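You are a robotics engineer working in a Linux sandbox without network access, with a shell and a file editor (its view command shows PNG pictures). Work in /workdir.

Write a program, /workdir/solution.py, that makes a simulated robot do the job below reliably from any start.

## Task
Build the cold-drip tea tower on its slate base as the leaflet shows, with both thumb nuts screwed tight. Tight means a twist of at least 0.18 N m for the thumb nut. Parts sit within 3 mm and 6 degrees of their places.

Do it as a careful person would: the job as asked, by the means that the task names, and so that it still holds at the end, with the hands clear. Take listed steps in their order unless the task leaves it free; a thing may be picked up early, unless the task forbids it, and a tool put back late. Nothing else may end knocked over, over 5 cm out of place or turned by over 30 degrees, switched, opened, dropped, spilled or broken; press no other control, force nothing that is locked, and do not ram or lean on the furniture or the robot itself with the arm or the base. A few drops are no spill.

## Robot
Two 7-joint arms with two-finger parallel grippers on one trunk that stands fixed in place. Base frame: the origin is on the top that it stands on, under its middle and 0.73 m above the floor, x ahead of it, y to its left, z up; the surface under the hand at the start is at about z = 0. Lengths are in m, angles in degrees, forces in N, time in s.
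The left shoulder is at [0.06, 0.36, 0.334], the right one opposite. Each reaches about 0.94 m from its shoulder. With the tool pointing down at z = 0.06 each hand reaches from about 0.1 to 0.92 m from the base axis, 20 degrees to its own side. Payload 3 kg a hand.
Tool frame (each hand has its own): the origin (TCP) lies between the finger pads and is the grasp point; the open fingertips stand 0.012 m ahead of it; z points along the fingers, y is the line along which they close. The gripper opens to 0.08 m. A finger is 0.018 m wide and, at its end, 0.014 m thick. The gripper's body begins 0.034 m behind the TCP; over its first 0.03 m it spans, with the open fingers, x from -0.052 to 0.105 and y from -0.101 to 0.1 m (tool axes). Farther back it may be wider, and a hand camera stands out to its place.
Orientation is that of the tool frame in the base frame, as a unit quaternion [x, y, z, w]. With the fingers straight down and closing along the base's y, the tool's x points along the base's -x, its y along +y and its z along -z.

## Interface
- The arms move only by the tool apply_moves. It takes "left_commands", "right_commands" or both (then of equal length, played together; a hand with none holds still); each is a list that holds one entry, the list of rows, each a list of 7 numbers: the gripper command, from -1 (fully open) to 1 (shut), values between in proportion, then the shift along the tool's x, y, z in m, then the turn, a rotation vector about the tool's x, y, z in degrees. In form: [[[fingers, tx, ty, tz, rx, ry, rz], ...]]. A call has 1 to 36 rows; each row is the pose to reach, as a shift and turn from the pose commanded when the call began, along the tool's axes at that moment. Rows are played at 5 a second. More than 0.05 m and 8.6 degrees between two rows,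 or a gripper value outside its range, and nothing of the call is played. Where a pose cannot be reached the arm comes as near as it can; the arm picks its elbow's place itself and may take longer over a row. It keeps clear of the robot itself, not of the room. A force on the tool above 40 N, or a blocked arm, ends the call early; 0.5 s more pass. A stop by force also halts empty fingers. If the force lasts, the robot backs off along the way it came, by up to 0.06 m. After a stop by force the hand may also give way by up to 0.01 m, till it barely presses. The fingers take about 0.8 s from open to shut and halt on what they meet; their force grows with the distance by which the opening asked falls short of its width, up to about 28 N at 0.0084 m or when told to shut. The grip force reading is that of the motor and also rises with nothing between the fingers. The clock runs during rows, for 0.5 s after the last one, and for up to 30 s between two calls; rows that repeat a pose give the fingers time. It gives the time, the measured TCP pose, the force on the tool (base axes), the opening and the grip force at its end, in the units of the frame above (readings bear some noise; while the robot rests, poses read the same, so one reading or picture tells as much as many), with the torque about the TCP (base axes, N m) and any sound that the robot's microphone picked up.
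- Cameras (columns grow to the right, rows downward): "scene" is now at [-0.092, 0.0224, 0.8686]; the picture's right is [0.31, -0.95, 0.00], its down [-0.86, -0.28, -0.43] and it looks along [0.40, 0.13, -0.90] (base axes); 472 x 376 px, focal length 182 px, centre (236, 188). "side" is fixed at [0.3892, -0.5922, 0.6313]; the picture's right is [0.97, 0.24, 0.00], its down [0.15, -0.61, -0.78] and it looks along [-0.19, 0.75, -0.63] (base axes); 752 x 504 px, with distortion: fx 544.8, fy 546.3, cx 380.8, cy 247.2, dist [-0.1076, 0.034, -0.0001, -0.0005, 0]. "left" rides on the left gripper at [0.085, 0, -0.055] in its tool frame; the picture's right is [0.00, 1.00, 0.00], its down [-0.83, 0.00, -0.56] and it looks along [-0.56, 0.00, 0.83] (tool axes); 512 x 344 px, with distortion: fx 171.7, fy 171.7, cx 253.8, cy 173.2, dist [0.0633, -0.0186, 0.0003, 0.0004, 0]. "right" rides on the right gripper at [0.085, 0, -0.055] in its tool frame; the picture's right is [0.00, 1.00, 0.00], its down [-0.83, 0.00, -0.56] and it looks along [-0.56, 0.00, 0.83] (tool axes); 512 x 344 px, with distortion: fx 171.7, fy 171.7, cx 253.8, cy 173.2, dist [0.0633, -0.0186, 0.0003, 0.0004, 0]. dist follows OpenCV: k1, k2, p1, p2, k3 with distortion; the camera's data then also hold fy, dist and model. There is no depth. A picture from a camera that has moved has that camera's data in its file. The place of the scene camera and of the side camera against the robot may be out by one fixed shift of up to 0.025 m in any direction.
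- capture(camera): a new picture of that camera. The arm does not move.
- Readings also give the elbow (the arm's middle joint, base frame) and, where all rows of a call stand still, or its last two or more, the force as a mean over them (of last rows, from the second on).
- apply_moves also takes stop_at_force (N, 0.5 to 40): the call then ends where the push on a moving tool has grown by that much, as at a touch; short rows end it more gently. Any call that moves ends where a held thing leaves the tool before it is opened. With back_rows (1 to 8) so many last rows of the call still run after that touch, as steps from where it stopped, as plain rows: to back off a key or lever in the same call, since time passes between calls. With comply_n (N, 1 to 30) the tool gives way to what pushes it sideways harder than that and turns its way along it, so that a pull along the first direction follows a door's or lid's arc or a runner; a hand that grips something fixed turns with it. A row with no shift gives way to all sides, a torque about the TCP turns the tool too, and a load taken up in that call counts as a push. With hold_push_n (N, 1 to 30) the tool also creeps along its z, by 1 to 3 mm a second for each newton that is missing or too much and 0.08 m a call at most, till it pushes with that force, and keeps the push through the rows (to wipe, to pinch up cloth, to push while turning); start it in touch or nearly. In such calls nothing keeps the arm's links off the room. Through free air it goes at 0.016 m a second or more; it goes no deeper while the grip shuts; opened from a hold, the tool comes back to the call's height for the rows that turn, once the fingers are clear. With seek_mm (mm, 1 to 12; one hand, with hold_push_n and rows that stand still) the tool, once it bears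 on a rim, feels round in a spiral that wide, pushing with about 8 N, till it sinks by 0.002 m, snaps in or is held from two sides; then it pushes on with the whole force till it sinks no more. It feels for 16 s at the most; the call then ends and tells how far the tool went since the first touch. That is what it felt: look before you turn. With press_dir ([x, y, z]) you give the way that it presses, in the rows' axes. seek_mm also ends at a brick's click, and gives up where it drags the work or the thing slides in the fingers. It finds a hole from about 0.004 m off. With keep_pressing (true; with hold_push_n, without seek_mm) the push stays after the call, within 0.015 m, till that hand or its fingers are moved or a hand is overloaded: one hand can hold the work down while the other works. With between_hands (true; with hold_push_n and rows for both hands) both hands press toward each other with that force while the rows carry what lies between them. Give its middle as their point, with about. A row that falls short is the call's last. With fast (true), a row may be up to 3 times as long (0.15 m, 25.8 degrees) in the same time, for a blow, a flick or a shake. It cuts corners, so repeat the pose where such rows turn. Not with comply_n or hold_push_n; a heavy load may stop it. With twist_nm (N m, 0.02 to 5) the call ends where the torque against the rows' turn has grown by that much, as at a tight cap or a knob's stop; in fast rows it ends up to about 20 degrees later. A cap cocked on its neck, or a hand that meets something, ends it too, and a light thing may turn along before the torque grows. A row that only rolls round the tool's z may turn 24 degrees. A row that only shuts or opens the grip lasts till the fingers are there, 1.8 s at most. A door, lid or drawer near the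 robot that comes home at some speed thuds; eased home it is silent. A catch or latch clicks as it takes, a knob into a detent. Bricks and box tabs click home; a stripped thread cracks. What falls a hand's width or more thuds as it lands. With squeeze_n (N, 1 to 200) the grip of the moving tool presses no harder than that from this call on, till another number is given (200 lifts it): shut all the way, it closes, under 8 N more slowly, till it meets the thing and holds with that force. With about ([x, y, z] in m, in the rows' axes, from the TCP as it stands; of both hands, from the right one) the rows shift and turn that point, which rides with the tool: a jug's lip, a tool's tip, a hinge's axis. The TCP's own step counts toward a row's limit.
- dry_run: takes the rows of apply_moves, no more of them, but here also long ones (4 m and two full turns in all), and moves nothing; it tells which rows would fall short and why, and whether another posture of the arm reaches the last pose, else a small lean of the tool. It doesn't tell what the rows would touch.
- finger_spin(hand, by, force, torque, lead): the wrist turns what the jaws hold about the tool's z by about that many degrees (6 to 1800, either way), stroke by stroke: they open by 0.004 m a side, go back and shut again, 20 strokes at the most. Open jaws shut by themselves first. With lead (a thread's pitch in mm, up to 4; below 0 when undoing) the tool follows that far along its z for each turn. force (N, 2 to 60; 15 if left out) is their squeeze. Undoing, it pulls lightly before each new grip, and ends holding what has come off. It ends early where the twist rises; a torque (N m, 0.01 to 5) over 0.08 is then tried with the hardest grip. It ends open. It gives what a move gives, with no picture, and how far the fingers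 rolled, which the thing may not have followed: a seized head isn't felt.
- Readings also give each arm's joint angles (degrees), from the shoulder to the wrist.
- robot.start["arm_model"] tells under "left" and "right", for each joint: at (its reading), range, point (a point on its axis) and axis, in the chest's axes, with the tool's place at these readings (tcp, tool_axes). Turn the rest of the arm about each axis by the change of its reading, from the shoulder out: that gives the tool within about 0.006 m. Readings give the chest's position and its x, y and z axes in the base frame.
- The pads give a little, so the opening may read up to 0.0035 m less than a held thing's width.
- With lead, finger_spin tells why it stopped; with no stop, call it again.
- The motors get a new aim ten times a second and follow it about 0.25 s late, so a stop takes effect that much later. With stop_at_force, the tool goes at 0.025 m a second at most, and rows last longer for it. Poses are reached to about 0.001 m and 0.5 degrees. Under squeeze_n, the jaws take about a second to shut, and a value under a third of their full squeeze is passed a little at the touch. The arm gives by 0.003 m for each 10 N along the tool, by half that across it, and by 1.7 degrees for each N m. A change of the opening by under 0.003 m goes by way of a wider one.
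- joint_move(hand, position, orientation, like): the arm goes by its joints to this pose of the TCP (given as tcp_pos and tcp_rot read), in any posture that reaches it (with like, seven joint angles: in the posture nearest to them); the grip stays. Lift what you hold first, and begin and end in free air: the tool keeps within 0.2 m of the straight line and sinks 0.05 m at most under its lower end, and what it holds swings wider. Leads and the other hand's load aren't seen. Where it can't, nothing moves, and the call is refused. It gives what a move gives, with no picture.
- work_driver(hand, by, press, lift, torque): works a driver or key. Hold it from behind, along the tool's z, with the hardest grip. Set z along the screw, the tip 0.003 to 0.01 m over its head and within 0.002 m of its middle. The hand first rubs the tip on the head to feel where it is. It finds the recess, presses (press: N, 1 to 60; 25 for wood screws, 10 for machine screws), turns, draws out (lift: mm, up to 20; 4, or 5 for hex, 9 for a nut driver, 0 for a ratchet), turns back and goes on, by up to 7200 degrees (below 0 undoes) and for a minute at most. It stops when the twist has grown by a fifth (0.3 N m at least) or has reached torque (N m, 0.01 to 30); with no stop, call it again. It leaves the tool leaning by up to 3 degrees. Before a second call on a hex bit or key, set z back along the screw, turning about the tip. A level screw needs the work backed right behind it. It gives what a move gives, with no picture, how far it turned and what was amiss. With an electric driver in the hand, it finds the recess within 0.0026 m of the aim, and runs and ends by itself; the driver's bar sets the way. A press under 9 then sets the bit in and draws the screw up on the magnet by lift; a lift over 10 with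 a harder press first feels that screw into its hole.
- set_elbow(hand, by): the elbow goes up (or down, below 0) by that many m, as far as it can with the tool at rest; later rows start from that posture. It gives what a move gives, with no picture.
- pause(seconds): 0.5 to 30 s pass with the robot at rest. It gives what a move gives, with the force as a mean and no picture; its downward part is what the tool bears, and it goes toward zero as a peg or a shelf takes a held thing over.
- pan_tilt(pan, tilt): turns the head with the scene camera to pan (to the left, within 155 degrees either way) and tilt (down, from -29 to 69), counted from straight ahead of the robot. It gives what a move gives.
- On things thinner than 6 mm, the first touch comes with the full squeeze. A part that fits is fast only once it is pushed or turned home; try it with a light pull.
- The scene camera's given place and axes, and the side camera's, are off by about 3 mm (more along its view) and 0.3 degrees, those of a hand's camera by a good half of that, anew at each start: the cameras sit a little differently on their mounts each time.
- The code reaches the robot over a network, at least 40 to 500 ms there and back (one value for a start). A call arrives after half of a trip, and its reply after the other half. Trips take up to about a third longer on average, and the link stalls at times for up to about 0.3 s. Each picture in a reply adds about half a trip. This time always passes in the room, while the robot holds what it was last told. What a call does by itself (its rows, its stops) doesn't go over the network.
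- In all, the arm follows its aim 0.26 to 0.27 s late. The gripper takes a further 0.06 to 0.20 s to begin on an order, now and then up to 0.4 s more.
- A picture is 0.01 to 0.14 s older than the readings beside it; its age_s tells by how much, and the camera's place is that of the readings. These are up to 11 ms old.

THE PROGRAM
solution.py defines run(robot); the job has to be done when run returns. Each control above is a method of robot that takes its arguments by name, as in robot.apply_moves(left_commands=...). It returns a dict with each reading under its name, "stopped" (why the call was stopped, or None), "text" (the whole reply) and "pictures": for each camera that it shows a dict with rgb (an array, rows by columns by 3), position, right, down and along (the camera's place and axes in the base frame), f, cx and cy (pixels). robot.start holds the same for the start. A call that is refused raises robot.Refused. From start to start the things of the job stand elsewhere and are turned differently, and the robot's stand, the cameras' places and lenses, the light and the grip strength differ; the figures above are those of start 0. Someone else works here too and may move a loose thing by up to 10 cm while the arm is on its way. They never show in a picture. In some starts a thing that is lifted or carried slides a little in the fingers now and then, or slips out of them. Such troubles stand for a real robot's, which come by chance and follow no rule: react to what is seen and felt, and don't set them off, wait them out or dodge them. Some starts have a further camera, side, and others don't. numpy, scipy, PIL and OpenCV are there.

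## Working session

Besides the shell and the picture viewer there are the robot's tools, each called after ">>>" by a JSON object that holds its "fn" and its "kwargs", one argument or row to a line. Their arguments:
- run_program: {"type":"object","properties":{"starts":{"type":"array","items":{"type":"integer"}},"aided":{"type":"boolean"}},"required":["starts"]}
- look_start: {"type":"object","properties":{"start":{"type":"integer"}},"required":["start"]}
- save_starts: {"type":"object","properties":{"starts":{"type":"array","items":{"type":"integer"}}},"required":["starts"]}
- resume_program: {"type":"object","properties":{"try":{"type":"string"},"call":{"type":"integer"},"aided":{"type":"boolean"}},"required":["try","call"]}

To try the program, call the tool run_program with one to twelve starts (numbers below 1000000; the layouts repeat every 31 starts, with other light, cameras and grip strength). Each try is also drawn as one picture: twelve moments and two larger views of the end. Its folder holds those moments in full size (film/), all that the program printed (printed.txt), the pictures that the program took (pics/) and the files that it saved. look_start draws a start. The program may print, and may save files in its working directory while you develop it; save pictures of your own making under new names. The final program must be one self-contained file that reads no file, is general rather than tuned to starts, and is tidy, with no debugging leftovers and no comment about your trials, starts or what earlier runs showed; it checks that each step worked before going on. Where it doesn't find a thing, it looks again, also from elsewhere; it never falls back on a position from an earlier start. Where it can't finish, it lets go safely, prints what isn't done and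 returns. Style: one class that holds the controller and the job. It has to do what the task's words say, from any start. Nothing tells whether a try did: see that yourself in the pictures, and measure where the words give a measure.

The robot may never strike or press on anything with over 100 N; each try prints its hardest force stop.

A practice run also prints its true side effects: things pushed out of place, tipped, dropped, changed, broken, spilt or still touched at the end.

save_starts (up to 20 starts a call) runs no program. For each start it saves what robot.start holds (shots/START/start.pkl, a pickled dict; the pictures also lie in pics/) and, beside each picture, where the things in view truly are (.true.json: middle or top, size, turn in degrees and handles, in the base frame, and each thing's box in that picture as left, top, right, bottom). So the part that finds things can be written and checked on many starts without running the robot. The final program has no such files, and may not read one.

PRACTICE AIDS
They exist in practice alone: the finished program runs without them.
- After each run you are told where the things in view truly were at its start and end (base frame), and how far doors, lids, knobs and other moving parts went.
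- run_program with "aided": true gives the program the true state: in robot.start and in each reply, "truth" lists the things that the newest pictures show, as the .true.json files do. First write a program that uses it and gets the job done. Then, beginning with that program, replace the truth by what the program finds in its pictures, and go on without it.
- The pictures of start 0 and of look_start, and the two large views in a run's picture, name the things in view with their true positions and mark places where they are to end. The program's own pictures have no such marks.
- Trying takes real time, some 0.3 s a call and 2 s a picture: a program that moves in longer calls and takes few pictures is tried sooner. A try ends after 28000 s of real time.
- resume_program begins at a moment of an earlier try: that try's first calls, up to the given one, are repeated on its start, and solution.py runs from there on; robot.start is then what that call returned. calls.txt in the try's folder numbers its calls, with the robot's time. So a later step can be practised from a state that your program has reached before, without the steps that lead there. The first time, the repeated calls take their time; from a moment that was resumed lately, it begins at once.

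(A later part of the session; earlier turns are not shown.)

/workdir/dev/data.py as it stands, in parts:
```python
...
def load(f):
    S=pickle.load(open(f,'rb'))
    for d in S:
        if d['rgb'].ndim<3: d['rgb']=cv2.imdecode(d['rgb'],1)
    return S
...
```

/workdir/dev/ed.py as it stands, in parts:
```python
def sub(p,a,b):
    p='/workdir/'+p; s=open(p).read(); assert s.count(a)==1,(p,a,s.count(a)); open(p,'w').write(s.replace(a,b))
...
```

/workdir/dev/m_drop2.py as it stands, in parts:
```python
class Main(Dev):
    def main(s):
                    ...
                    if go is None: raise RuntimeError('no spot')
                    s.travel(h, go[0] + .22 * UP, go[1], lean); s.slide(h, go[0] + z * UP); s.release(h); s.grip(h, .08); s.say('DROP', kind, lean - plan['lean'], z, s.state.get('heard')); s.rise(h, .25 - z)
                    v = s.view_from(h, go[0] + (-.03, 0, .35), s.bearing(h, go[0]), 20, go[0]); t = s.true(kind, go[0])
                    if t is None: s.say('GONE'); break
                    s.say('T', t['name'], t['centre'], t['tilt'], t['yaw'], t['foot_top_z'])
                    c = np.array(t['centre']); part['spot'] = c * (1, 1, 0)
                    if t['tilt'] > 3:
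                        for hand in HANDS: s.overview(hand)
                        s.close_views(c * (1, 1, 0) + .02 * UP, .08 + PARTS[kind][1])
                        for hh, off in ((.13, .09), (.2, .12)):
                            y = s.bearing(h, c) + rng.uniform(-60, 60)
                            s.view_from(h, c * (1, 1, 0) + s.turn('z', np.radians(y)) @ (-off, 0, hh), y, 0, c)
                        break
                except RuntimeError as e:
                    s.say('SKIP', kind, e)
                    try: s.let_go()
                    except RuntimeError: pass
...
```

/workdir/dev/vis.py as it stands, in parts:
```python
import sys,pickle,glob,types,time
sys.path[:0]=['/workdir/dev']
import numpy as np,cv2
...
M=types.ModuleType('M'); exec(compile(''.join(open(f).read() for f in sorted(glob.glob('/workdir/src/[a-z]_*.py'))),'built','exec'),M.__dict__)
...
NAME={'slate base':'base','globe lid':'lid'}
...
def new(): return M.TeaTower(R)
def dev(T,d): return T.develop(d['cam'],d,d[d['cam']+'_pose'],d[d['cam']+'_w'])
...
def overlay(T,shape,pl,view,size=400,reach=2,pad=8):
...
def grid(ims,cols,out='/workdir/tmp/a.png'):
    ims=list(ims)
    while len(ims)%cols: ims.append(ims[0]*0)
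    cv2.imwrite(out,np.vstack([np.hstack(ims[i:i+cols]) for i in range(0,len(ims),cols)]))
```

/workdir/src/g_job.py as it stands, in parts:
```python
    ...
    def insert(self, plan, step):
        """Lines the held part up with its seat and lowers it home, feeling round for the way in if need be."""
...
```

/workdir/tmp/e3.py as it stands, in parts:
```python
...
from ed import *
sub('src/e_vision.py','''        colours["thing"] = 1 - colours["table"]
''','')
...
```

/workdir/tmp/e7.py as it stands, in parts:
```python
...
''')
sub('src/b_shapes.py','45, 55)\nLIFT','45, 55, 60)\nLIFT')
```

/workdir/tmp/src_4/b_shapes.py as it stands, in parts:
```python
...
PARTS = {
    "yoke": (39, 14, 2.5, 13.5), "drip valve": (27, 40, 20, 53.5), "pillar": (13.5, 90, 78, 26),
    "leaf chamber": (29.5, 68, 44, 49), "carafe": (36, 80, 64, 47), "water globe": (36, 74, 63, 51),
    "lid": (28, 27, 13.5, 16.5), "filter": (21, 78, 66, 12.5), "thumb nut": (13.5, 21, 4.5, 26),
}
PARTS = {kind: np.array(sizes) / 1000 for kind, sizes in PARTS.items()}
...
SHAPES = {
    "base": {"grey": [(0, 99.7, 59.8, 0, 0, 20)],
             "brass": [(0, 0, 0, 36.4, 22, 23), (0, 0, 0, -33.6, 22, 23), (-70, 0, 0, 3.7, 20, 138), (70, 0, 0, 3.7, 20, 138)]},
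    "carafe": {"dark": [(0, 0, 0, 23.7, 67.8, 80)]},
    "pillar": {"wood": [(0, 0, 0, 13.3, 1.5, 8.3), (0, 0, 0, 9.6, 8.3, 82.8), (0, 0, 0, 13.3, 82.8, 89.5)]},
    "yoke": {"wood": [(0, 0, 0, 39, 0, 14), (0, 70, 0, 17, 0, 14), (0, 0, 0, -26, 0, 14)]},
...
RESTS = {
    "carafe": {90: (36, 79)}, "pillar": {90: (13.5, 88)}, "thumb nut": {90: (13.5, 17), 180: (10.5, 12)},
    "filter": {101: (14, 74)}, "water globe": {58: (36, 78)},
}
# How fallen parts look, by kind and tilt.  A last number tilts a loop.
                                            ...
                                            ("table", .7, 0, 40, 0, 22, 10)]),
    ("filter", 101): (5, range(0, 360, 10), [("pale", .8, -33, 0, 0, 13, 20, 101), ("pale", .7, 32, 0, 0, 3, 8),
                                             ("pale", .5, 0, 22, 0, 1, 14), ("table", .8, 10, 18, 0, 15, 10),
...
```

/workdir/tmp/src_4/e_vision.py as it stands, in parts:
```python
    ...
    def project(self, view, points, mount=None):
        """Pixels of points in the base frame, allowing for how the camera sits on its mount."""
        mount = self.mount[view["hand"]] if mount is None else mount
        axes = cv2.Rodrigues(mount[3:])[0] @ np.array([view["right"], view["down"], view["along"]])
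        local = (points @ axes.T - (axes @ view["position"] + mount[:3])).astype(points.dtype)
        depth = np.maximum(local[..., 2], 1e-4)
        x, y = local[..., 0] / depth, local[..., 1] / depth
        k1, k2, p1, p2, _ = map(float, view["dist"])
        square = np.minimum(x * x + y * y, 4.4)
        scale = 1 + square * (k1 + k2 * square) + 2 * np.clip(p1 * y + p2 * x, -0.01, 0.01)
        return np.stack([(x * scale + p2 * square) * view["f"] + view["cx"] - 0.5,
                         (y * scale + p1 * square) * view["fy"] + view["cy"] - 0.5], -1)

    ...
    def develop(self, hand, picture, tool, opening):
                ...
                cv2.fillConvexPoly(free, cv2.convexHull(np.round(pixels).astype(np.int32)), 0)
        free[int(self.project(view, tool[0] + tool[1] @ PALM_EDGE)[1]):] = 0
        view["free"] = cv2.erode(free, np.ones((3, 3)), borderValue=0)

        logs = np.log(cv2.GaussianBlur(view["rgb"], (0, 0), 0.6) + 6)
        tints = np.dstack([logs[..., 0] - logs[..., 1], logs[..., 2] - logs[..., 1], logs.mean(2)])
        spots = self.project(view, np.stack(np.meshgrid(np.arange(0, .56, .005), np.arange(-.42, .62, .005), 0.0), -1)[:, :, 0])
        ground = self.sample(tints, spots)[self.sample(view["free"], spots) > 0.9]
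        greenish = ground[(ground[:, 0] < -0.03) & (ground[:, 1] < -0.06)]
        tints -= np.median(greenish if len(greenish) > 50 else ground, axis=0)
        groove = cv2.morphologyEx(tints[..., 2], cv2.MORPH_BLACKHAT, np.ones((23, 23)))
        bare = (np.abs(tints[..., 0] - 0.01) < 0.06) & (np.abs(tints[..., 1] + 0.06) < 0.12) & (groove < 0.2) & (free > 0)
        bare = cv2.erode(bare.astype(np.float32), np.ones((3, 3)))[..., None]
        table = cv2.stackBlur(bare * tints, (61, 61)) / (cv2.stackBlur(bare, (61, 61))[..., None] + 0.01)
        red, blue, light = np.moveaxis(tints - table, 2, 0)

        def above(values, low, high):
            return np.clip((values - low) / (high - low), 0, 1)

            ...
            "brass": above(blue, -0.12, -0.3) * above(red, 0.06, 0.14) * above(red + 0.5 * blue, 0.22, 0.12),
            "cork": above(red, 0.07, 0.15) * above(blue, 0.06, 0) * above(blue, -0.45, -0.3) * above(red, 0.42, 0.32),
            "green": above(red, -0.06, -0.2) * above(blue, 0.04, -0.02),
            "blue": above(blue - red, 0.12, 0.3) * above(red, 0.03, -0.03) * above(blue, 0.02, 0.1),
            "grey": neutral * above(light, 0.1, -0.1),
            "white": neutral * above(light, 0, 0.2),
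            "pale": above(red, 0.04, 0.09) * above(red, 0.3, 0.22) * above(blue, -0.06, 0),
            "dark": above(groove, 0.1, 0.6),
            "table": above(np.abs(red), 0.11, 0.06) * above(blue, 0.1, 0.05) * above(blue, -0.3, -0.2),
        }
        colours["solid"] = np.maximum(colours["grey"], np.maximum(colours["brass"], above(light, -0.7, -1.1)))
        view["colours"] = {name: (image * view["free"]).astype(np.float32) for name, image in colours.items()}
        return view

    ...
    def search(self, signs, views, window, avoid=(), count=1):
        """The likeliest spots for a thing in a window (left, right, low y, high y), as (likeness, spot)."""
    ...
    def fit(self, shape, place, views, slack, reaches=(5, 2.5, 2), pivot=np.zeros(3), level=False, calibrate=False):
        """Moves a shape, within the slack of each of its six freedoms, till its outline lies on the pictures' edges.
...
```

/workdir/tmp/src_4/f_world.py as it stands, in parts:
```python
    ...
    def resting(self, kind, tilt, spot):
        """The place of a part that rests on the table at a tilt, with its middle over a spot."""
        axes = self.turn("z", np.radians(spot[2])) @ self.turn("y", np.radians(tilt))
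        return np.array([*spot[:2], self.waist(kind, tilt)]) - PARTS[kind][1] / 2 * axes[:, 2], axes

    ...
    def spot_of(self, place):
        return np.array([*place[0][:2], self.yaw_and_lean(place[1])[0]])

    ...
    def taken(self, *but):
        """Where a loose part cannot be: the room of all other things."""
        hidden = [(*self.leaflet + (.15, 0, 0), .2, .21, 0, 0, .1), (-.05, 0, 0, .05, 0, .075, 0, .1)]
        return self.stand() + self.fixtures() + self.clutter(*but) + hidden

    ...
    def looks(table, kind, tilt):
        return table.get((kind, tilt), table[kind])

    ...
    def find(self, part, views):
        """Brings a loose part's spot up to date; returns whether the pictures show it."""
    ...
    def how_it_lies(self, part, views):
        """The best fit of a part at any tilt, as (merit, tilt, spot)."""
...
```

```bash
cd /workdir; for s in 1 2 5 9 12 14; do echo == $s; grep -E " (DROP|SKIP|GONE| ?T) " runs/033_start$s/log.txt | grep -v "F \[" | cut -c1-160; done; tail -22 runs/033_start9/log.txt | cut -c1-200
```

```text
== 1
  68  162.9 DROP drip valve 95.0 0.09 None
  74  174.7 T drip valve [0.439, 0.466, 0.02] 0 46.0 [0.0, 0.04]
  90  204.8 DROP drip valve 95.0 0.12 None
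  94  211.8 T drip valve [0.442, 0.461, 0.02] 0 -149.0 [0.0, 0.04]
  99  221.6 SKIP drip valve the left hand did not get through
 117  255.9 DROP leaf chamber 95.0 0.12 thud
 121  264.7 T leaf chamber [0.398, -0.341, 0.03] 90 -50.0 [-0.002, 0.061]
 185  414.3 DROP lid 105.0 0.16 thud
 189  423.2 T globe lid [0.678, -0.222, 0.016] 142 38.0 [-0.019, 0.051]
== 2
  65  161.1 DROP drip valve 113.0 0.2 thud
  70  174.5 T drip valve [0.579, -0.33, 0.027] 90 -90.0 [-0.01, 0.064]
 134  329.6 DROP leaf chamber 113.0 0.12 thud
 138  336.9 T leaf chamber [0.249, 0.499, 0.032] 76 -31.0 [-0.012, 0.076]
 198  474.2 SKIP lid the lid slipped out of the fingers
== 5
  69  178.8 DROP drip valve 103.0 0.09 None
  74  193.9 T drip valve [0.643, -0.324, 0.02] 0 -77.0 [0.0, 0.04]
  95  247.9 DROP drip valve 113.0 0.09 None
  99  257.5 T drip valve [0.528, -0.432, 0.02] 0 44.0 [0.0, 0.04]
 115  285.6 DROP drip valve 105.0 0.2 thud
 119  293.1 T drip valve [0.464, -0.554, 0.02] 180 52.0 [0.0, 0.04]
 182  442.7 DROP leaf chamber 105.0 0.09 thud
 187  456.8 T leaf chamber [0.625, -0.293, 0.034] 0 -88.0 [0.0, 0.068]
 208  509.4 DROP leaf chamber 113.0 0.12 thud
 212  519.1 T leaf chamber [0.75, -0.574, 0.03] 90 -17.0 [-0.005, 0.065]
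 264  656.2 DROP lid 113.0 0.12 thud
 269  670.4 T globe lid [0.649, -0.277, 0.016] 142 136.0 [-0.018, 0.051]
== 9
  69  180.0 DROP drip valve 105.0 0.09 None
  73  187.2 T drip valve [0.346, 0.488, 0.02] 0 -114.0 [0.0, 0.04]
  89  221.4 DROP drip valve 105.0 0.09 None
  93  228.6 T drip valve [0.324, 0.48, 0.02] 0 58.0 [0.0, 0.04]
 110  264.0 DROP drip valve 113.0 0.09 None
 114  271.5 T drip valve [0.37, 0.482, 0.02] 0 -121.0 [0.0, 0.04]
 131  306.2 DROP drip valve 113.0 0.12 None
 135  313.3 T drip valve [0.315, 0.436, 0.02] 180 -168.0 [0.0, 0.04]
 203  471.8 DROP leaf chamber 105.0 0.2 thud
 204  473.3 T leaf chamber [0.702, 0.531, 0.034] 0 15.0 [0.0, 0.068]
== 12
  67  160.8 DROP drip valve 113.0 0.2 thud
  71  167.4 T drip valve [0.5, 0.465, 0.02] 0 156.0 [0.0, 0.04]
  87  193.2 DROP drip valve 105.0 0.2 thud
  91  199.6 T drip valve [0.444, 0.32, 0.02] 180 56.0 [0.0, 0.04]
 153  330.1 DROP leaf chamber 105.0 0.09 thud
 157  337.1 T leaf chamber [0.198, 0.441, 0.03] 90 -51.0 [-0.003, 0.062]
 215  461.4 DROP lid 95.0 0.16 thud
 221  472.6 T globe lid [0.514, 0.454, 0.014] 0 -65.0 [0.0, 0.027]
 237  498.4 DROP lid 113.0 0.2 thud
 241  505.3 T globe lid [0.541, 0.499, 0.014] 180 -77.0 [0.0, 0.027]
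== 14
  66  160.7 DROP drip valve 95.0 0.09 None
  72  172.7 T drip valve [0.473, 0.486, 0.028] 47 -18.0 [-0.01, 0.066]
 135  313.5 DROP leaf chamber 113.0 0.16 None
 139  323.2 T leaf chamber [0.635, -0.449, 0.032] 76 -168.0 [-0.017, 0.081]
 194  454.0 DROP lid 113.0 0.12 thud
 198  464.0 T globe lid [0.658, -0.268, 0.014] 0 17.0 [0.0, 0.027]
    if s.pick(part, plan): break
       ~~~~~~^^^^^^^^^^^^
  File "solution.py", line 1197, in pick
    if not self.find(part, [self.view(hand)]):
           ~~~~~~~~~^^^^^^^^^^^^^^^^^^^^^^^^^
  File "solution.py", line 1616, in find
    old = part['spot'].copy(); r = super().find(part, views); s.say('FIND', part['kind'], r, 'moved', mm(part['spot'][:2] - old[:2]), s.err(part['kind'], part['spot'])); return r
                                   ~~~~~~~~~~~~^^^^^^^^^^^^^
  File "solution.py", line 967, in find
    found = self.search(self.looks(SIGNS, kind, tilt), views, (x - reach, x + reach, y - reach, y + reach), self.taken(part))
  File "solution.py", line 509, in search
    scores = np.concatenate([self.likeness(tested, views, part) for part in np.array_split(spots, len(spots) // 3000 + 1)])
                             ~~~~~~~~~~~~~^^^^^^^^^^^^^^^^^^^^^
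  File "solution.py", line 492, in likeness
    free = self.sample(view["free"], pixels).sum(1)
           ~~~~~~~~~~~^^^^^^^^^^^^^^^^^^^^^^
  File "solution.py", line 432, in sample
    return cv2.remap(image, np.clip(pixels, -9, 9999).astype(np.float32), None, cv2.INTER_LINEAR)
           ~~~~~~~~~^^^^^^^^^^^^^^^^^^^^^^^^^^^^^^^^^^^^^^^^^^^^^^^^^^^^^^^^^^^^^^^^^^^^^^^^^^^^^
cv2.error: OpenCV(4.12.0) /io/opencv/modules/imgproc/src/imgwarp.cpp:1703: error: (-215:Assertion failed) !_map1.empty() in function 'remap'
```

```bash
cd /workdir && cat dev/data.py dev/truth.py | head -60; cat > tmp/f1.py <<'E'
import sys; sys.path.insert(0,'/workdir/dev')
from vis import *
T=new(); ims=[]
for s in (1,2,5,9,12,14):
    S=pickle.load(open(f'/workdir/runs/033_start{s}/shots.pkl','rb'))
    done=set()
    for i,d in enumerate(S):
        if 'close_views' not in d['who']: continue
        rgb=cv2.imdecode(d['rgb'],1)
        cand=[t for t in d['truth'] if t['tilt']>3]
        if not cand: continue
        t=min(cand,key=lambda t:np.linalg.norm(np.array(t['centre'])-d['position']))
        v=dict(d,hand=d['cam']); T.mount=d['belief']['mount']
        c=T.project(v,np.array([t['centre']]))[0]; sc=3.2; size=260
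        A=np.array([[-sc,0,size/2+sc*c[0]],[0,-sc,size/2+sc*c[1]]])
        im=cv2.warpAffine(np.ascontiguousarray((255*(rgb[:,:,::-1]/255)**.7).astype(np.uint8)),A,(size,size),flags=cv2.INTER_CUBIC)
        cv2.putText(im,f"{s}/{i} {t['name']} {t['tilt']}",(3,14),0,.45,(0,0,255),1)
        ims.append(im)
grid(ims,7); print(len(ims))
E
OMP_NUM_THREADS=1 python3 tmp/f1.py
```

```text
import pickle,glob,numpy as np,cv2
def load(f):
    S=pickle.load(open(f,'rb'))
    for d in S:
        if d['rgb'].ndim<3: d['rgb']=cv2.imdecode(d['rgb'],1)
    return S
def runs(pat): 
    for f in sorted(glob.glob(f'/workdir/runs/{pat}/shots.pkl')): yield f.split('/')[-2],load(f)
def things(S):
    th={}
    for d in S:
        for t in d['truth'] or []: th[(t['name'],tuple(t['centre']))]=t
    return list(th.values())
import pickle,json,glob,numpy as np
def layout(s):
    th={}
    for f in sorted(glob.glob(f'/workdir/shots/{s}/pics/*.true.json')):
        for t in json.load(open(f))['things']:
            th[(t['name'],tuple(t['centre']))]=t
    return list(th.values())
26
```

View /workdir/tmp/a.png

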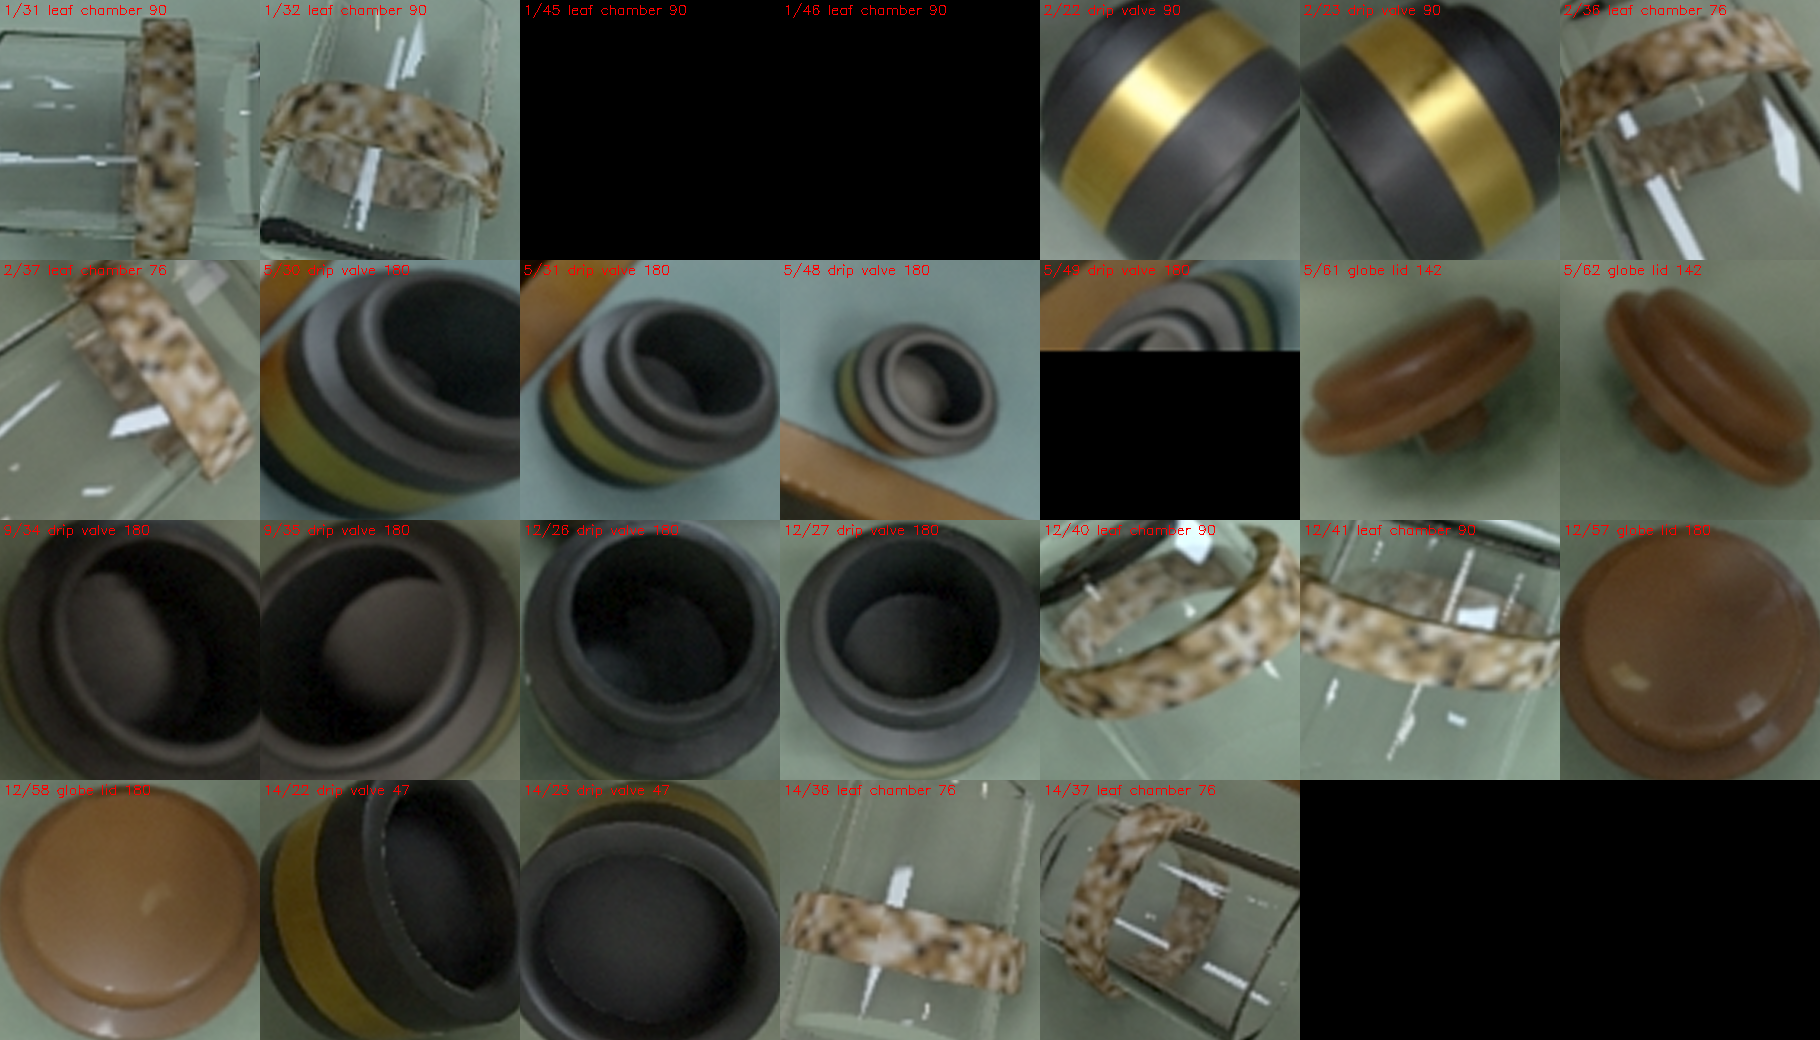

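View /workdir/start0/pics/000_side.png

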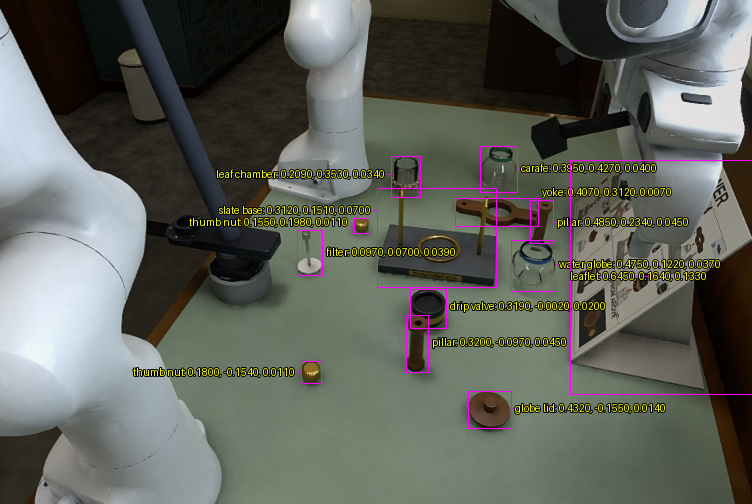

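```bash
cd /workdir && cat > tmp/e.py <<'E'
import sys; sys.path.insert(0,'/workdir/dev')
from ed import *
sub('src/e_vision.py',"""        greenish = ground[""","""        ground = ground if len(ground) > 200 else tints[free > 0]
        greenish = ground[""")
b='src/b_shapes.py'
sub(b,""""filter": {101: (14, 74)}, "water globe": {58: (36, 78)},
""",""""filter": {101: (14, 74)}, "water globe": {58: (36, 78)}, "leaf chamber": {76: (32, 62), 90: (29.5, 62)},
    "drip valve": {47: (28.5, 32), 90: (27, 30), 180: (20, 18)}, "lid": {142: (16, 10), 180: (13.5, 10)},
""")
sub(b,"""    ("filter", 101): {"pale\"""","""    ("leaf chamber", 90): {"cork": [(0, 0, 0, 29, 20.2, 32.5), (0, 0, 0, -24.5, 20.2, 32.5)]},
    ("filter", 101): {"pale\"""")
sub(b,"""    ("filter", 101): (5,""","""    ("leaf chamber", 90): (5, range(0, 360, 15), [("cork", .7, -8, 0, 0, 27, 29.5, 90), ("cork", -.7, 26, 0, 14, 6, 40),
                                                  ("table", .6, 0, 0, 0, 52, 20), ("wood", -.4, -8, 0, 0, 27, 29.5, 90)]),
    ("filter", 101): (5,""")
E
python3 tmp/e.py
cat > tmp/f2.py <<'E'
import sys; sys.path.insert(0,'/workdir/dev')
from vis import *
import os
T=new()
def cases():
    for s in (1,2,5,9,12,14):
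        S=load(f'/workdir/runs/033_start{s}/shots.pkl')
        for i,d in enumerate(S):
            if 'close_views' in d['who'] and 'close_views' not in S[i-1]['who']:
                j=i
                while 'overview' in S[j-1]['who']: j-=1
                n=2 if 'close_views' in S[i+1]['who'] else 1
                t=[t for x in S[j-1:i+n] for t in x['truth'] if t['tilt']>3]
                p=np.array(d['position'])
                t=min(t,key=lambda t:np.linalg.norm(np.array(t['centre'])-p))
                yield s,i,t,S[j:i],S[i:i+n],[x for x in S[i+n:i+n+2] if x['who'][-2:]==['main','view_from']]
if __name__=='__main__':
  ims=[]
  for s,i,t,ov,cl,ex in cases():
    kind=NAME.get(t['name'],t['name'])
    if len(sys.argv)>1 and sys.argv[1] not in kind: continue
    T.__dict__.update(cl[0]['belief']); c=np.array(t['centre'])
    V=[dev(T,d) for d in cl]
    best=[]
    shape=T.looks(M.SHAPES,kind,t['tilt'] if kind!='leaf chamber' else 90)
    for yaw in range(0,360,15):
        pl,met=T.fit(shape,T.resting(kind,t['tilt'],(*c[:2],yaw)),V,M.FLAT*(.3,.3,0,0,0,8),pivot=M.PARTS[kind][1]/2*M.UP,level=True)
        best.append((met,yaw,pl))
    met,yaw,pl=max(best,key=lambda b:b[0]); print(s,i,kind,t['tilt'],c,len(ov),len(cl),len(ex),'met',round(met,2),yaw,T.spot_of(pl)[2],t['yaw'])
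    for v in V:
        ims.append(overlay(T,shape,pl,v,300,pad=25))
  grid(ims,6)
E
OMP_NUM_THREADS=1 python3 tmp/f2.py
```

```text
1 31 leaf chamber 90 [ 0.4  -0.34  0.03] 6 2 2 met 0.29 45 40.5311043300933 -50.0
1 45 leaf chamber 90 [ 0.4  -0.34  0.03] 6 2 1 met 0.0 0 -0.0 -50.0
2 22 drip valve 90 [ 0.58 -0.33  0.03] 6 2 2 met 0.64 180 -179.8435691757218 -90.0
2 36 leaf chamber 76 [0.25 0.5  0.03] 6 2 2 met 0.32 195 -159.94090205485594 -31.0
5 30 drip valve 180 [ 0.46 -0.55  0.02] 6 2 2 met 0.83 15 26.283815533998652 52.0
5 48 drip valve 180 [ 0.46 -0.55  0.02] 6 2 1 met 0.87 60 53.45684287672032 52.0
5 61 lid 142 [ 0.65 -0.28  0.02] 6 2 2 met 0.71 165 176.0824322289753 136.0
9 34 drip valve 180 [0.32 0.44 0.02] 6 2 2 met 0.78 45 42.86445955379566 -168.0
12 26 drip valve 180 [0.44 0.32 0.02] 6 2 2 met 0.64 90 68.31100485044496 56.0
12 40 leaf chamber 90 [0.2  0.44 0.03] 6 2 1 met 0.3 225 -141.6991899264067 -51.0
12 57 lid 180 [0.54 0.5  0.01] 6 2 2 met 0.98 255 -119.51823545426281 -77.0
14 22 drip valve 47 [0.47 0.49 0.03] 6 2 2 met 0.87 240 -119.6092671023609 -18.0
14 36 leaf chamber 76 [ 0.64 -0.45  0.03] 6 2 1 met 0.32 270 -90.17040473898241 -168.0
```

View /workdir/tmp/a.png

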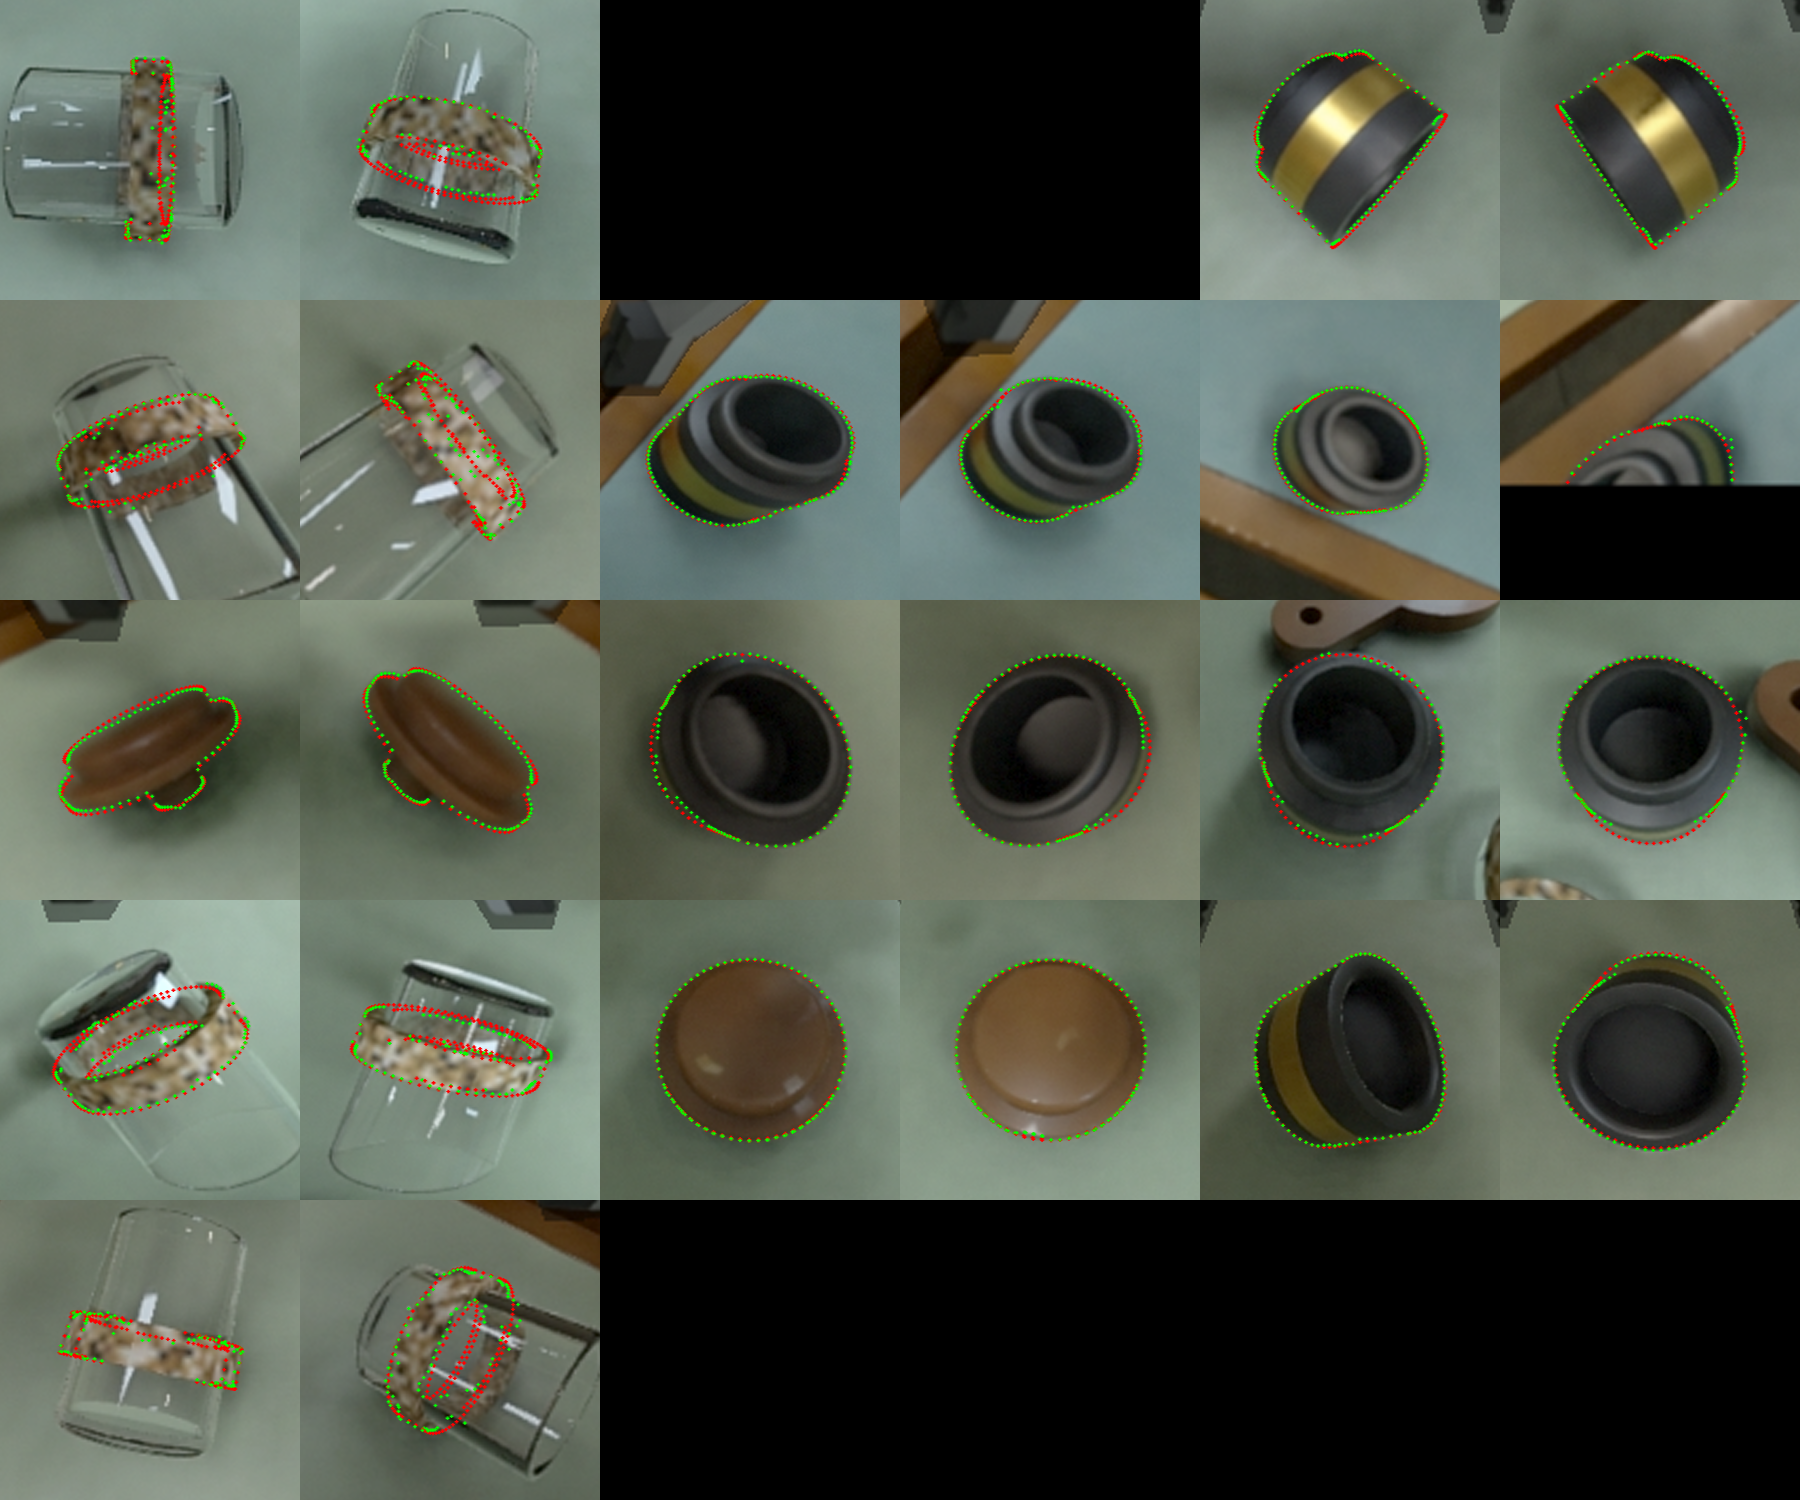

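```bash
cd /workdir && cat > tmp/e.py <<'E'
import sys; sys.path.insert(0,'/workdir/dev')
from ed import *
b='src/b_shapes.py'
sub(b,"""    ("leaf chamber", 90): {"cork": [(0, 0, 0, 29, 20.2, 32.5), (0, 0, 0, -24.5, 20.2, 32.5)]},
""","""    **{("leaf chamber", tilt): {"cork": SHAPES["leaf chamber"]["cork"]} for tilt in RESTS["leaf chamber"]},
""")
sub(b,"""    ("leaf chamber", 90): (5, range(0, 360, 15), [("cork", .7, -8, 0, 0, 27, 29.5, 90), ("cork", -.7, 26, 0, 14, 6, 40),
                                                  ("table", .6, 0, 0, 0, 52, 20), ("wood", -.4, -8, 0, 0, 27, 29.5, 90)]),
""","""    **{("leaf chamber", tilt): (5, range(0, 360, 15), [
        ("cork", .8, -8 + lift, 0, 0, 27, 30, tilt), ("cork", -.6, 26, 0, 14, 6, 40), ("table", .6, 0, 0, 0, 52, 20),
        ("wood", -.6, -8 + lift, 0, 0, 27, 30, tilt), ("edge", .5, 31, 0, 0, 24, 30 + 8 * lift, tilt),
        ("edge", -1, -52, 0, 14, 3, 25)]) for tilt, lift in ((76, 1), (90, 0))},
""")
sub('src/e_vision.py',"""            "table": above(""","""            "edge": above(cv2.morphologyEx(tints[..., 2], cv2.MORPH_GRADIENT, np.ones((3, 3))), 0.05, 0.16),
            "table": above(""")
E
python3 tmp/e.py
cat > tmp/f3.py <<'E'
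import sys; sys.path[:0]=['/workdir/dev','/workdir/tmp']
from f2 import *
ims=[]
for s,i,t,ov,cl,ex in cases():
    kind=NAME.get(t['name'],t['name'])
    if len(sys.argv)>1 and sys.argv[1] not in kind or (s,i) in ((1,45),(5,48)): continue
    T.__dict__.update(cl[0]['belief']); c=np.array(t['centre'])
    part=[p for p in T.loose if p['kind']==kind][0]
    V=[dev(T,d) for d in cl]; O=[dev(T,d) for d in ov]
    print('==',s,i,kind,t['tilt'],c)
    for tilt in [0]+[x for x in M.RESTS[kind] if (kind,x) in M.SIGNS]:
        r=T.search(T.looks(M.SIGNS,kind,tilt),O,(-.05,.78,-.6,.66),T.taken(part),2)
        print('   survey',tilt,[(round(a,2),np.round((b[:2]-c[:2])*1000).tolist(),round(b[2])) for a,b in r])
    L=[]; T.note=lambda w,*a: L.append(a) if w=='lies' else None
    t0=time.time(); m,tilt,spot=T.how_it_lies(part,V)
    print('   lies',round(m,2),tilt,np.round((spot[:2]-c[:2])*1000,1),round(spot[2]),'t',round(time.time()-t0,1))
    for tl in sorted({a[1] for a in L}):
        z=sorted([a for a in L if a[1]==tl],key=lambda a:-a[2]*a[3]); print('       ',tl,[(round(a[2],2),round(a[3],2),round(a[4][2])) for a in z[:4]])
    for d in ex:
        p=dict(part,tilt=tilt,spot=spot.copy()); T.loose=[p if q['kind']==kind else q for q in T.loose]; N=[]; T.note=lambda w,*a: N.append(np.round(a[1:],2).tolist())
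        print('   find',T.find(p,[dev(T,d)]),np.round((p['spot'][:2]-c[:2])*1000,1),round(p['spot'][2]),N)
    for v in (V[0],O[3]):
        px=T.project(v,c[None])[0]; sc=1.8 if v is V[0] else 5; A=np.array([[-sc,0,125+sc*px[0]],[0,-sc,125+sc*px[1]]])
        ims.append(cv2.warpAffine((255*np.dstack([v['colours']['edge'],v['colours']['cork'],v['colours']['wood']])).astype(np.uint8),A,(250,250)))
grid(ims,5)
E
(OMP_NUM_THREADS=1 python3 tmp/f3.py valve > tmp/p1.txt; OMP_NUM_THREADS=1 python3 tmp/f3.py lid >> tmp/p1.txt) & sleep 45; OMP_NUM_THREADS=1 python3 tmp/f3.py chamber; wait; cat tmp/p1.txt
```

```text
== 1 31 leaf chamber 90 [ 0.4  -0.34  0.03]
   survey 0 [(np.float64(0.31), [3.0, 2.0], 0), (np.float64(0.3), [-0.0, 32.0], 0)]
   survey 76 [(np.float64(0.66), [-0.0, -2.0], 39), (np.float64(0.55), [-6.0, 23.0], 3)]
   survey 90 [(np.float64(0.65), [-1.0, -4.0], 39), (np.float64(0.54), [-8.0, 25.0], 3)]
   lies 0.17 90 [ 3.1 -0.1] 48 t 0.4
        0 [(np.float64(0.08), np.float64(0.35), 0)]
        76 [(np.float64(0.26), np.float64(0.61), 48), (np.float64(0.1), np.float64(0.51), 11), (np.float64(0.1), np.float64(0.49), -43), (np.float64(0.08), np.float64(0.47), -87)]
        90 [(np.float64(0.3), np.float64(0.58), 48), (np.float64(0.12), np.float64(0.48), -79), (np.float64(0.09), np.float64(0.55), -178), (np.float64(0.1), np.float64(0.49), 115)]
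   find True [ 1.9 -1.5] 49 [[0.01, 0.44, 0.52]]
   find True [-1.   0.9] 43 [[0.01, 0.56, 0.62]]
== 2 36 leaf chamber 76 [0.25 0.5  0.03]
   survey 0 [(np.float64(0.35), [-12.0, -12.0], 0), (np.float64(0.31), [463.0, -122.0], 0)]
   survey 76 [(np.float64(0.63), [3.0, 2.0], 197), (np.float64(0.57), [4.0, -28.0], 189)]
   survey 90 [(np.float64(0.69), [-2.0, 1.0], 200), (np.float64(0.54), [15.0, -38.0], 203)]
   lies 0.18 76 [-2.  -1.1] -153 t 0.4
        0 [(np.float64(0.06), np.float64(0.34), 0)]
        76 [(np.float64(0.29), np.float64(0.63), -153), (np.float64(0.1), np.float64(0.51), -158), (np.float64(0.07), np.float64(0.48), 8), (np.float64(0.04), np.float64(0.47), 54)]
        90 [(np.float64(0.17), np.float64(0.52), -157), (np.float64(0.11), np.float64(0.61), -148), (np.float64(0.1), np.float64(0.5), 55), (np.float64(0.09), np.float64(0.52), -5)]
   find True [-0.1  0.2] -159 [[0.01, 0.44, 0.0]]
   find True [-2.8 -3.4] -141 [[0.01, 0.48, 0.63]]
== 12 40 leaf chamber 90 [0.2  0.44 0.03]
   survey 0 [(np.float64(0.35), [254.0, -169.0], 0), (np.float64(0.29), [509.0, -628.0], 0)]
   survey 76 [(np.float64(0.53), [3.0, -1.0], 211), (np.float64(0.51), [3.0, 28.0], -5)]
   survey 90 [(np.float64(0.59), [-3.0, 36.0], 5), (np.float64(0.58), [6.0, 5.0], 39)]
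   lies 0.09 90 [  3.7 -11.7] -156 t 0.6
        0 [(np.float64(0.06), np.float64(0.34), 1)]
        76 [(np.float64(0.1), np.float64(0.51), 95), (np.float64(0.11), np.float64(0.45), 11), (np.float64(0.1), np.float64(0.45), -53), (np.float64(0.06), np.float64(0.44), 154)]
        90 [(np.float64(0.17), np.float64(0.53), -156), (np.float64(0.11), np.float64(0.48), 72), (np.float64(0.1), np.float64(0.51), 5), (np.float64(0.08), np.float64(0.47), -66)]
   find True [0.3 0.5] -142 [[0.01, 0.54, 0.66]]
== 14 36 leaf chamber 76 [ 0.64 -0.45  0.03]
   survey 0 [(np.float64(0.36), [-49.0, 32.0], 0), (np.float64(0.33), [-99.0, 507.0], 0)]
   survey 76 [(np.float64(0.55), [-29.0, 34.0], 17), (np.float64(0.54), [-15.0, 11.0], 55)]
   survey 90 [(np.float64(0.59), [-16.0, 14.0], 56), (np.float64(0.52), [-38.0, 33.0], 32)]
   lies 0.36 76 [-2.   0.4] -90 t 0.4
        0 [(np.float64(0.07), np.float64(0.31), 0)]
        76 [(np.float64(0.6), np.float64(0.6), -90), (np.float64(0.11), np.float64(0.42), -84), (np.float64(0.09), np.float64(0.44), -58), (np.float64(0.05), np.float64(0.44), 4)]
        90 [(np.float64(0.23), np.float64(0.54), -90), (np.float64(0.2), np.float64(0.44), 105), (np.float64(0.1), np.float64(0.44), -50), (np.float64(0.08), np.float64(0.43), 22)]
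   find True [ 0.9 -0.7] -91 [[0.01, 0.5, 0.15]]
== 2 22 drip valve 90 [ 0.58 -0.33  0.03]
   survey 0 [(np.float64(0.29), [-6.0, -9.0], 0), (np.float64(0.29), [-6.0, -9.0], 0)]
   lies 0.29 90 [ 1.7 -0.9] -180 t 0.4
        0 [(np.float64(0.33), np.float64(0.44), 0)]
        47 [(np.float64(0.31), np.float64(0.44), -92), (np.float64(0.28), np.float64(0.44), -91), (np.float64(0.26), np.float64(0.44), 93), (np.float64(0.22), np.float64(0.44), -39)]
        90 [(np.float64(0.65), np.float64(0.44), -180), (np.float64(0.37), np.float64(0.44), 0), (np.float64(0.25), np.float64(0.44), 90), (np.float64(0.24), np.float64(0.44), -88)]
        180 [(np.float64(0.39), np.float64(0.44), -1)]
   find True [ 1.  -0.6] -179 [[0.01, 0.87, 0.5]]
   find True [ 0.8 -1.3] 180 [[0.01, 0.82, 0.4]]
== 5 30 drip valve 180 [ 0.46 -0.55  0.02]
   survey 0 [(np.float64(0.81), [-4.0, 10.0], 0), (np.float64(0.57), [-11.0, 1.0], 0)]
   lies 0.66 180 [ 0.4 -0.6] -12 t 0.4
        0 [(np.float64(0.66), np.float64(0.83), -7)]
        47 [(np.float64(0.34), np.float64(0.83), 168), (np.float64(0.3), np.float64(0.83), -135), (np.float64(0.28), np.float64(0.83), 67), (np.float64(0.28), np.float64(0.83), -97)]
        90 [(np.float64(0.58), np.float64(0.83), -3), (np.float64(0.54), np.float64(0.83), -27), (np.float64(0.4), np.float64(0.83), 152), (np.float64(0.36), np.float64(0.83), -179)]
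        180 [(np.float64(0.8), np.float64(0.83), -12)]
   find True [ 1.2 -2.6] -3 [[0.01, 0.94, 0.14]]
   find True [-0.2 -1. ] -9 [[0.01, 0.93, 0.68]]
== 9 34 drip valve 180 [0.32 0.44 0.02]
   survey 0 [(np.float64(0.76), [0.0, -2.0], 0), (np.float64(0.54), [-324.0, 200.0], 0)]
   lies 0.69 180 [-0.1 -0.8] -1 t 0.4
        0 [(np.float64(0.29), np.float64(0.89), -1)]
        47 [(np.float64(0.32), np.float64(0.89), -175), (np.float64(0.31), np.float64(0.89), -148), (np.float64(0.29), np.float64(0.89), -120), (np.float64(0.27), np.float64(0.89), 91)]
        90 [(np.float64(0.27), np.float64(0.89), -63), (np.float64(0.25), np.float64(0.89), 92), (np.float64(0.22), np.float64(0.89), 120), (np.float64(0.22), np.float64(0.89), -91)]
        180 [(np.float64(0.77), np.float64(0.89), -1)]
   find True [ 0.2 -1. ] -9 [[0.01, 0.57, 0.83]]
   find True [ 0.4 -0.1] 2 [[0.01, 0.89, 0.87]]
== 12 26 drip valve 180 [0.44 0.32 0.02]
   survey 0 [(np.float64(0.73), [-1.0, -4.0], 0), (np.float64(0.46), [-349.0, 306.0], 0)]
   lies 0.54 180 [ 0.7 -0.5] -20 t 0.5
        0 [(np.float64(0.34), np.float64(0.85), 0)]
        47 [(np.float64(0.33), np.float64(0.85), 13), (np.float64(0.31), np.float64(0.85), 28), (np.float64(0.27), np.float64(0.85), -57), (np.float64(0.25), np.float64(0.85), -33)]
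        90 [(np.float64(0.24), np.float64(0.85), -86), (np.float64(0.23), np.float64(0.85), -154), (np.float64(0.2), np.float64(0.85), -119), (np.float64(0.2), np.float64(0.85), 59)]
        180 [(np.float64(0.63), np.float64(0.85), -20)]
   find True [ 0.3 -0.3] -30 [[0.01, 0.63, 0.0]]
   find True [ 0.9 -0.2] -20 [[0.01, 0.74, 0.79]]
== 14 22 drip valve 47 [0.47 0.49 0.03]
   survey 0 [(np.float64(0.79), [-2.0, -2.0], 0), (np.float64(0.49), [-13.0, -18.0], 0)]
   lies 0.75 47 [0.  0.1] -120 t 0.4
        0 [(np.float64(0.34), np.float64(0.86), 0)]
        47 [(np.float64(0.87), np.float64(0.86), -120), (np.float64(0.87), np.float64(0.86), -119), (np.float64(0.82), np.float64(0.86), -121), (np.float64(0.38), np.float64(0.86), 121)]
        90 [(np.float64(0.29), np.float64(0.86), -90), (np.float64(0.27), np.float64(0.86), -1), (np.float64(0.27), np.float64(0.86), -115), (np.float64(0.26), np.float64(0.86), 173)]
        180 [(np.float64(0.22), np.float64(0.86), -4)]
   find True [0.1 0.1] -121 [[0.01, 0.94, 0.64]]
   find True [ 0.3 -0.3] -122 [[0.01, 1.0, 0.87]]
== 5 61 lid 142 [ 0.65 -0.28  0.02]
   survey 0 [(np.float64(0.69), [11.0, -5.0], 0), (np.float64(0.58), [27.0, -191.0], 0)]
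   lies 0.2 142 [ 1.9 -1.1] -175 t 0.2
        0 [(np.float64(0.18), np.float64(0.75), 0)]
        142 [(np.float64(0.26), np.float64(0.75), -175), (np.float64(0.18), np.float64(0.75), 161), (np.float64(0.18), np.float64(0.75), -36), (np.float64(0.16), np.float64(0.75), 60)]
        180 [(np.float64(0.15), np.float64(0.75), -2)]
   find True [ 1.3 -2.7] 175 [[0.01, 0.76, 0.59]]
   find True [ 0.6 -1.1] 175 [[0.01, 0.9, 0.73]]
== 12 57 lid 180 [0.54 0.5  0.01]
   survey 0 [(np.float64(0.95), [4.0, 7.0], 0), (np.float64(0.6), [219.0, -725.0], 0)]
   lies 0.9 180 [0.5 0.3] -15 t 0.3
        0 [(np.float64(0.42), np.float64(0.93), 0)]
        142 [(np.float64(0.67), np.float64(0.93), -37), (np.float64(0.64), np.float64(0.93), 67), (np.float64(0.59), np.float64(0.93), -49), (np.float64(0.56), np.float64(0.93), 77)]
        180 [(np.float64(0.97), np.float64(0.93), -15)]
   find True [0.9 0.5] -15 [[0.01, 0.8, 0.87]]
   find True [0.7 0.6] -15 [[0.01, 0.91, 0.87]]
```

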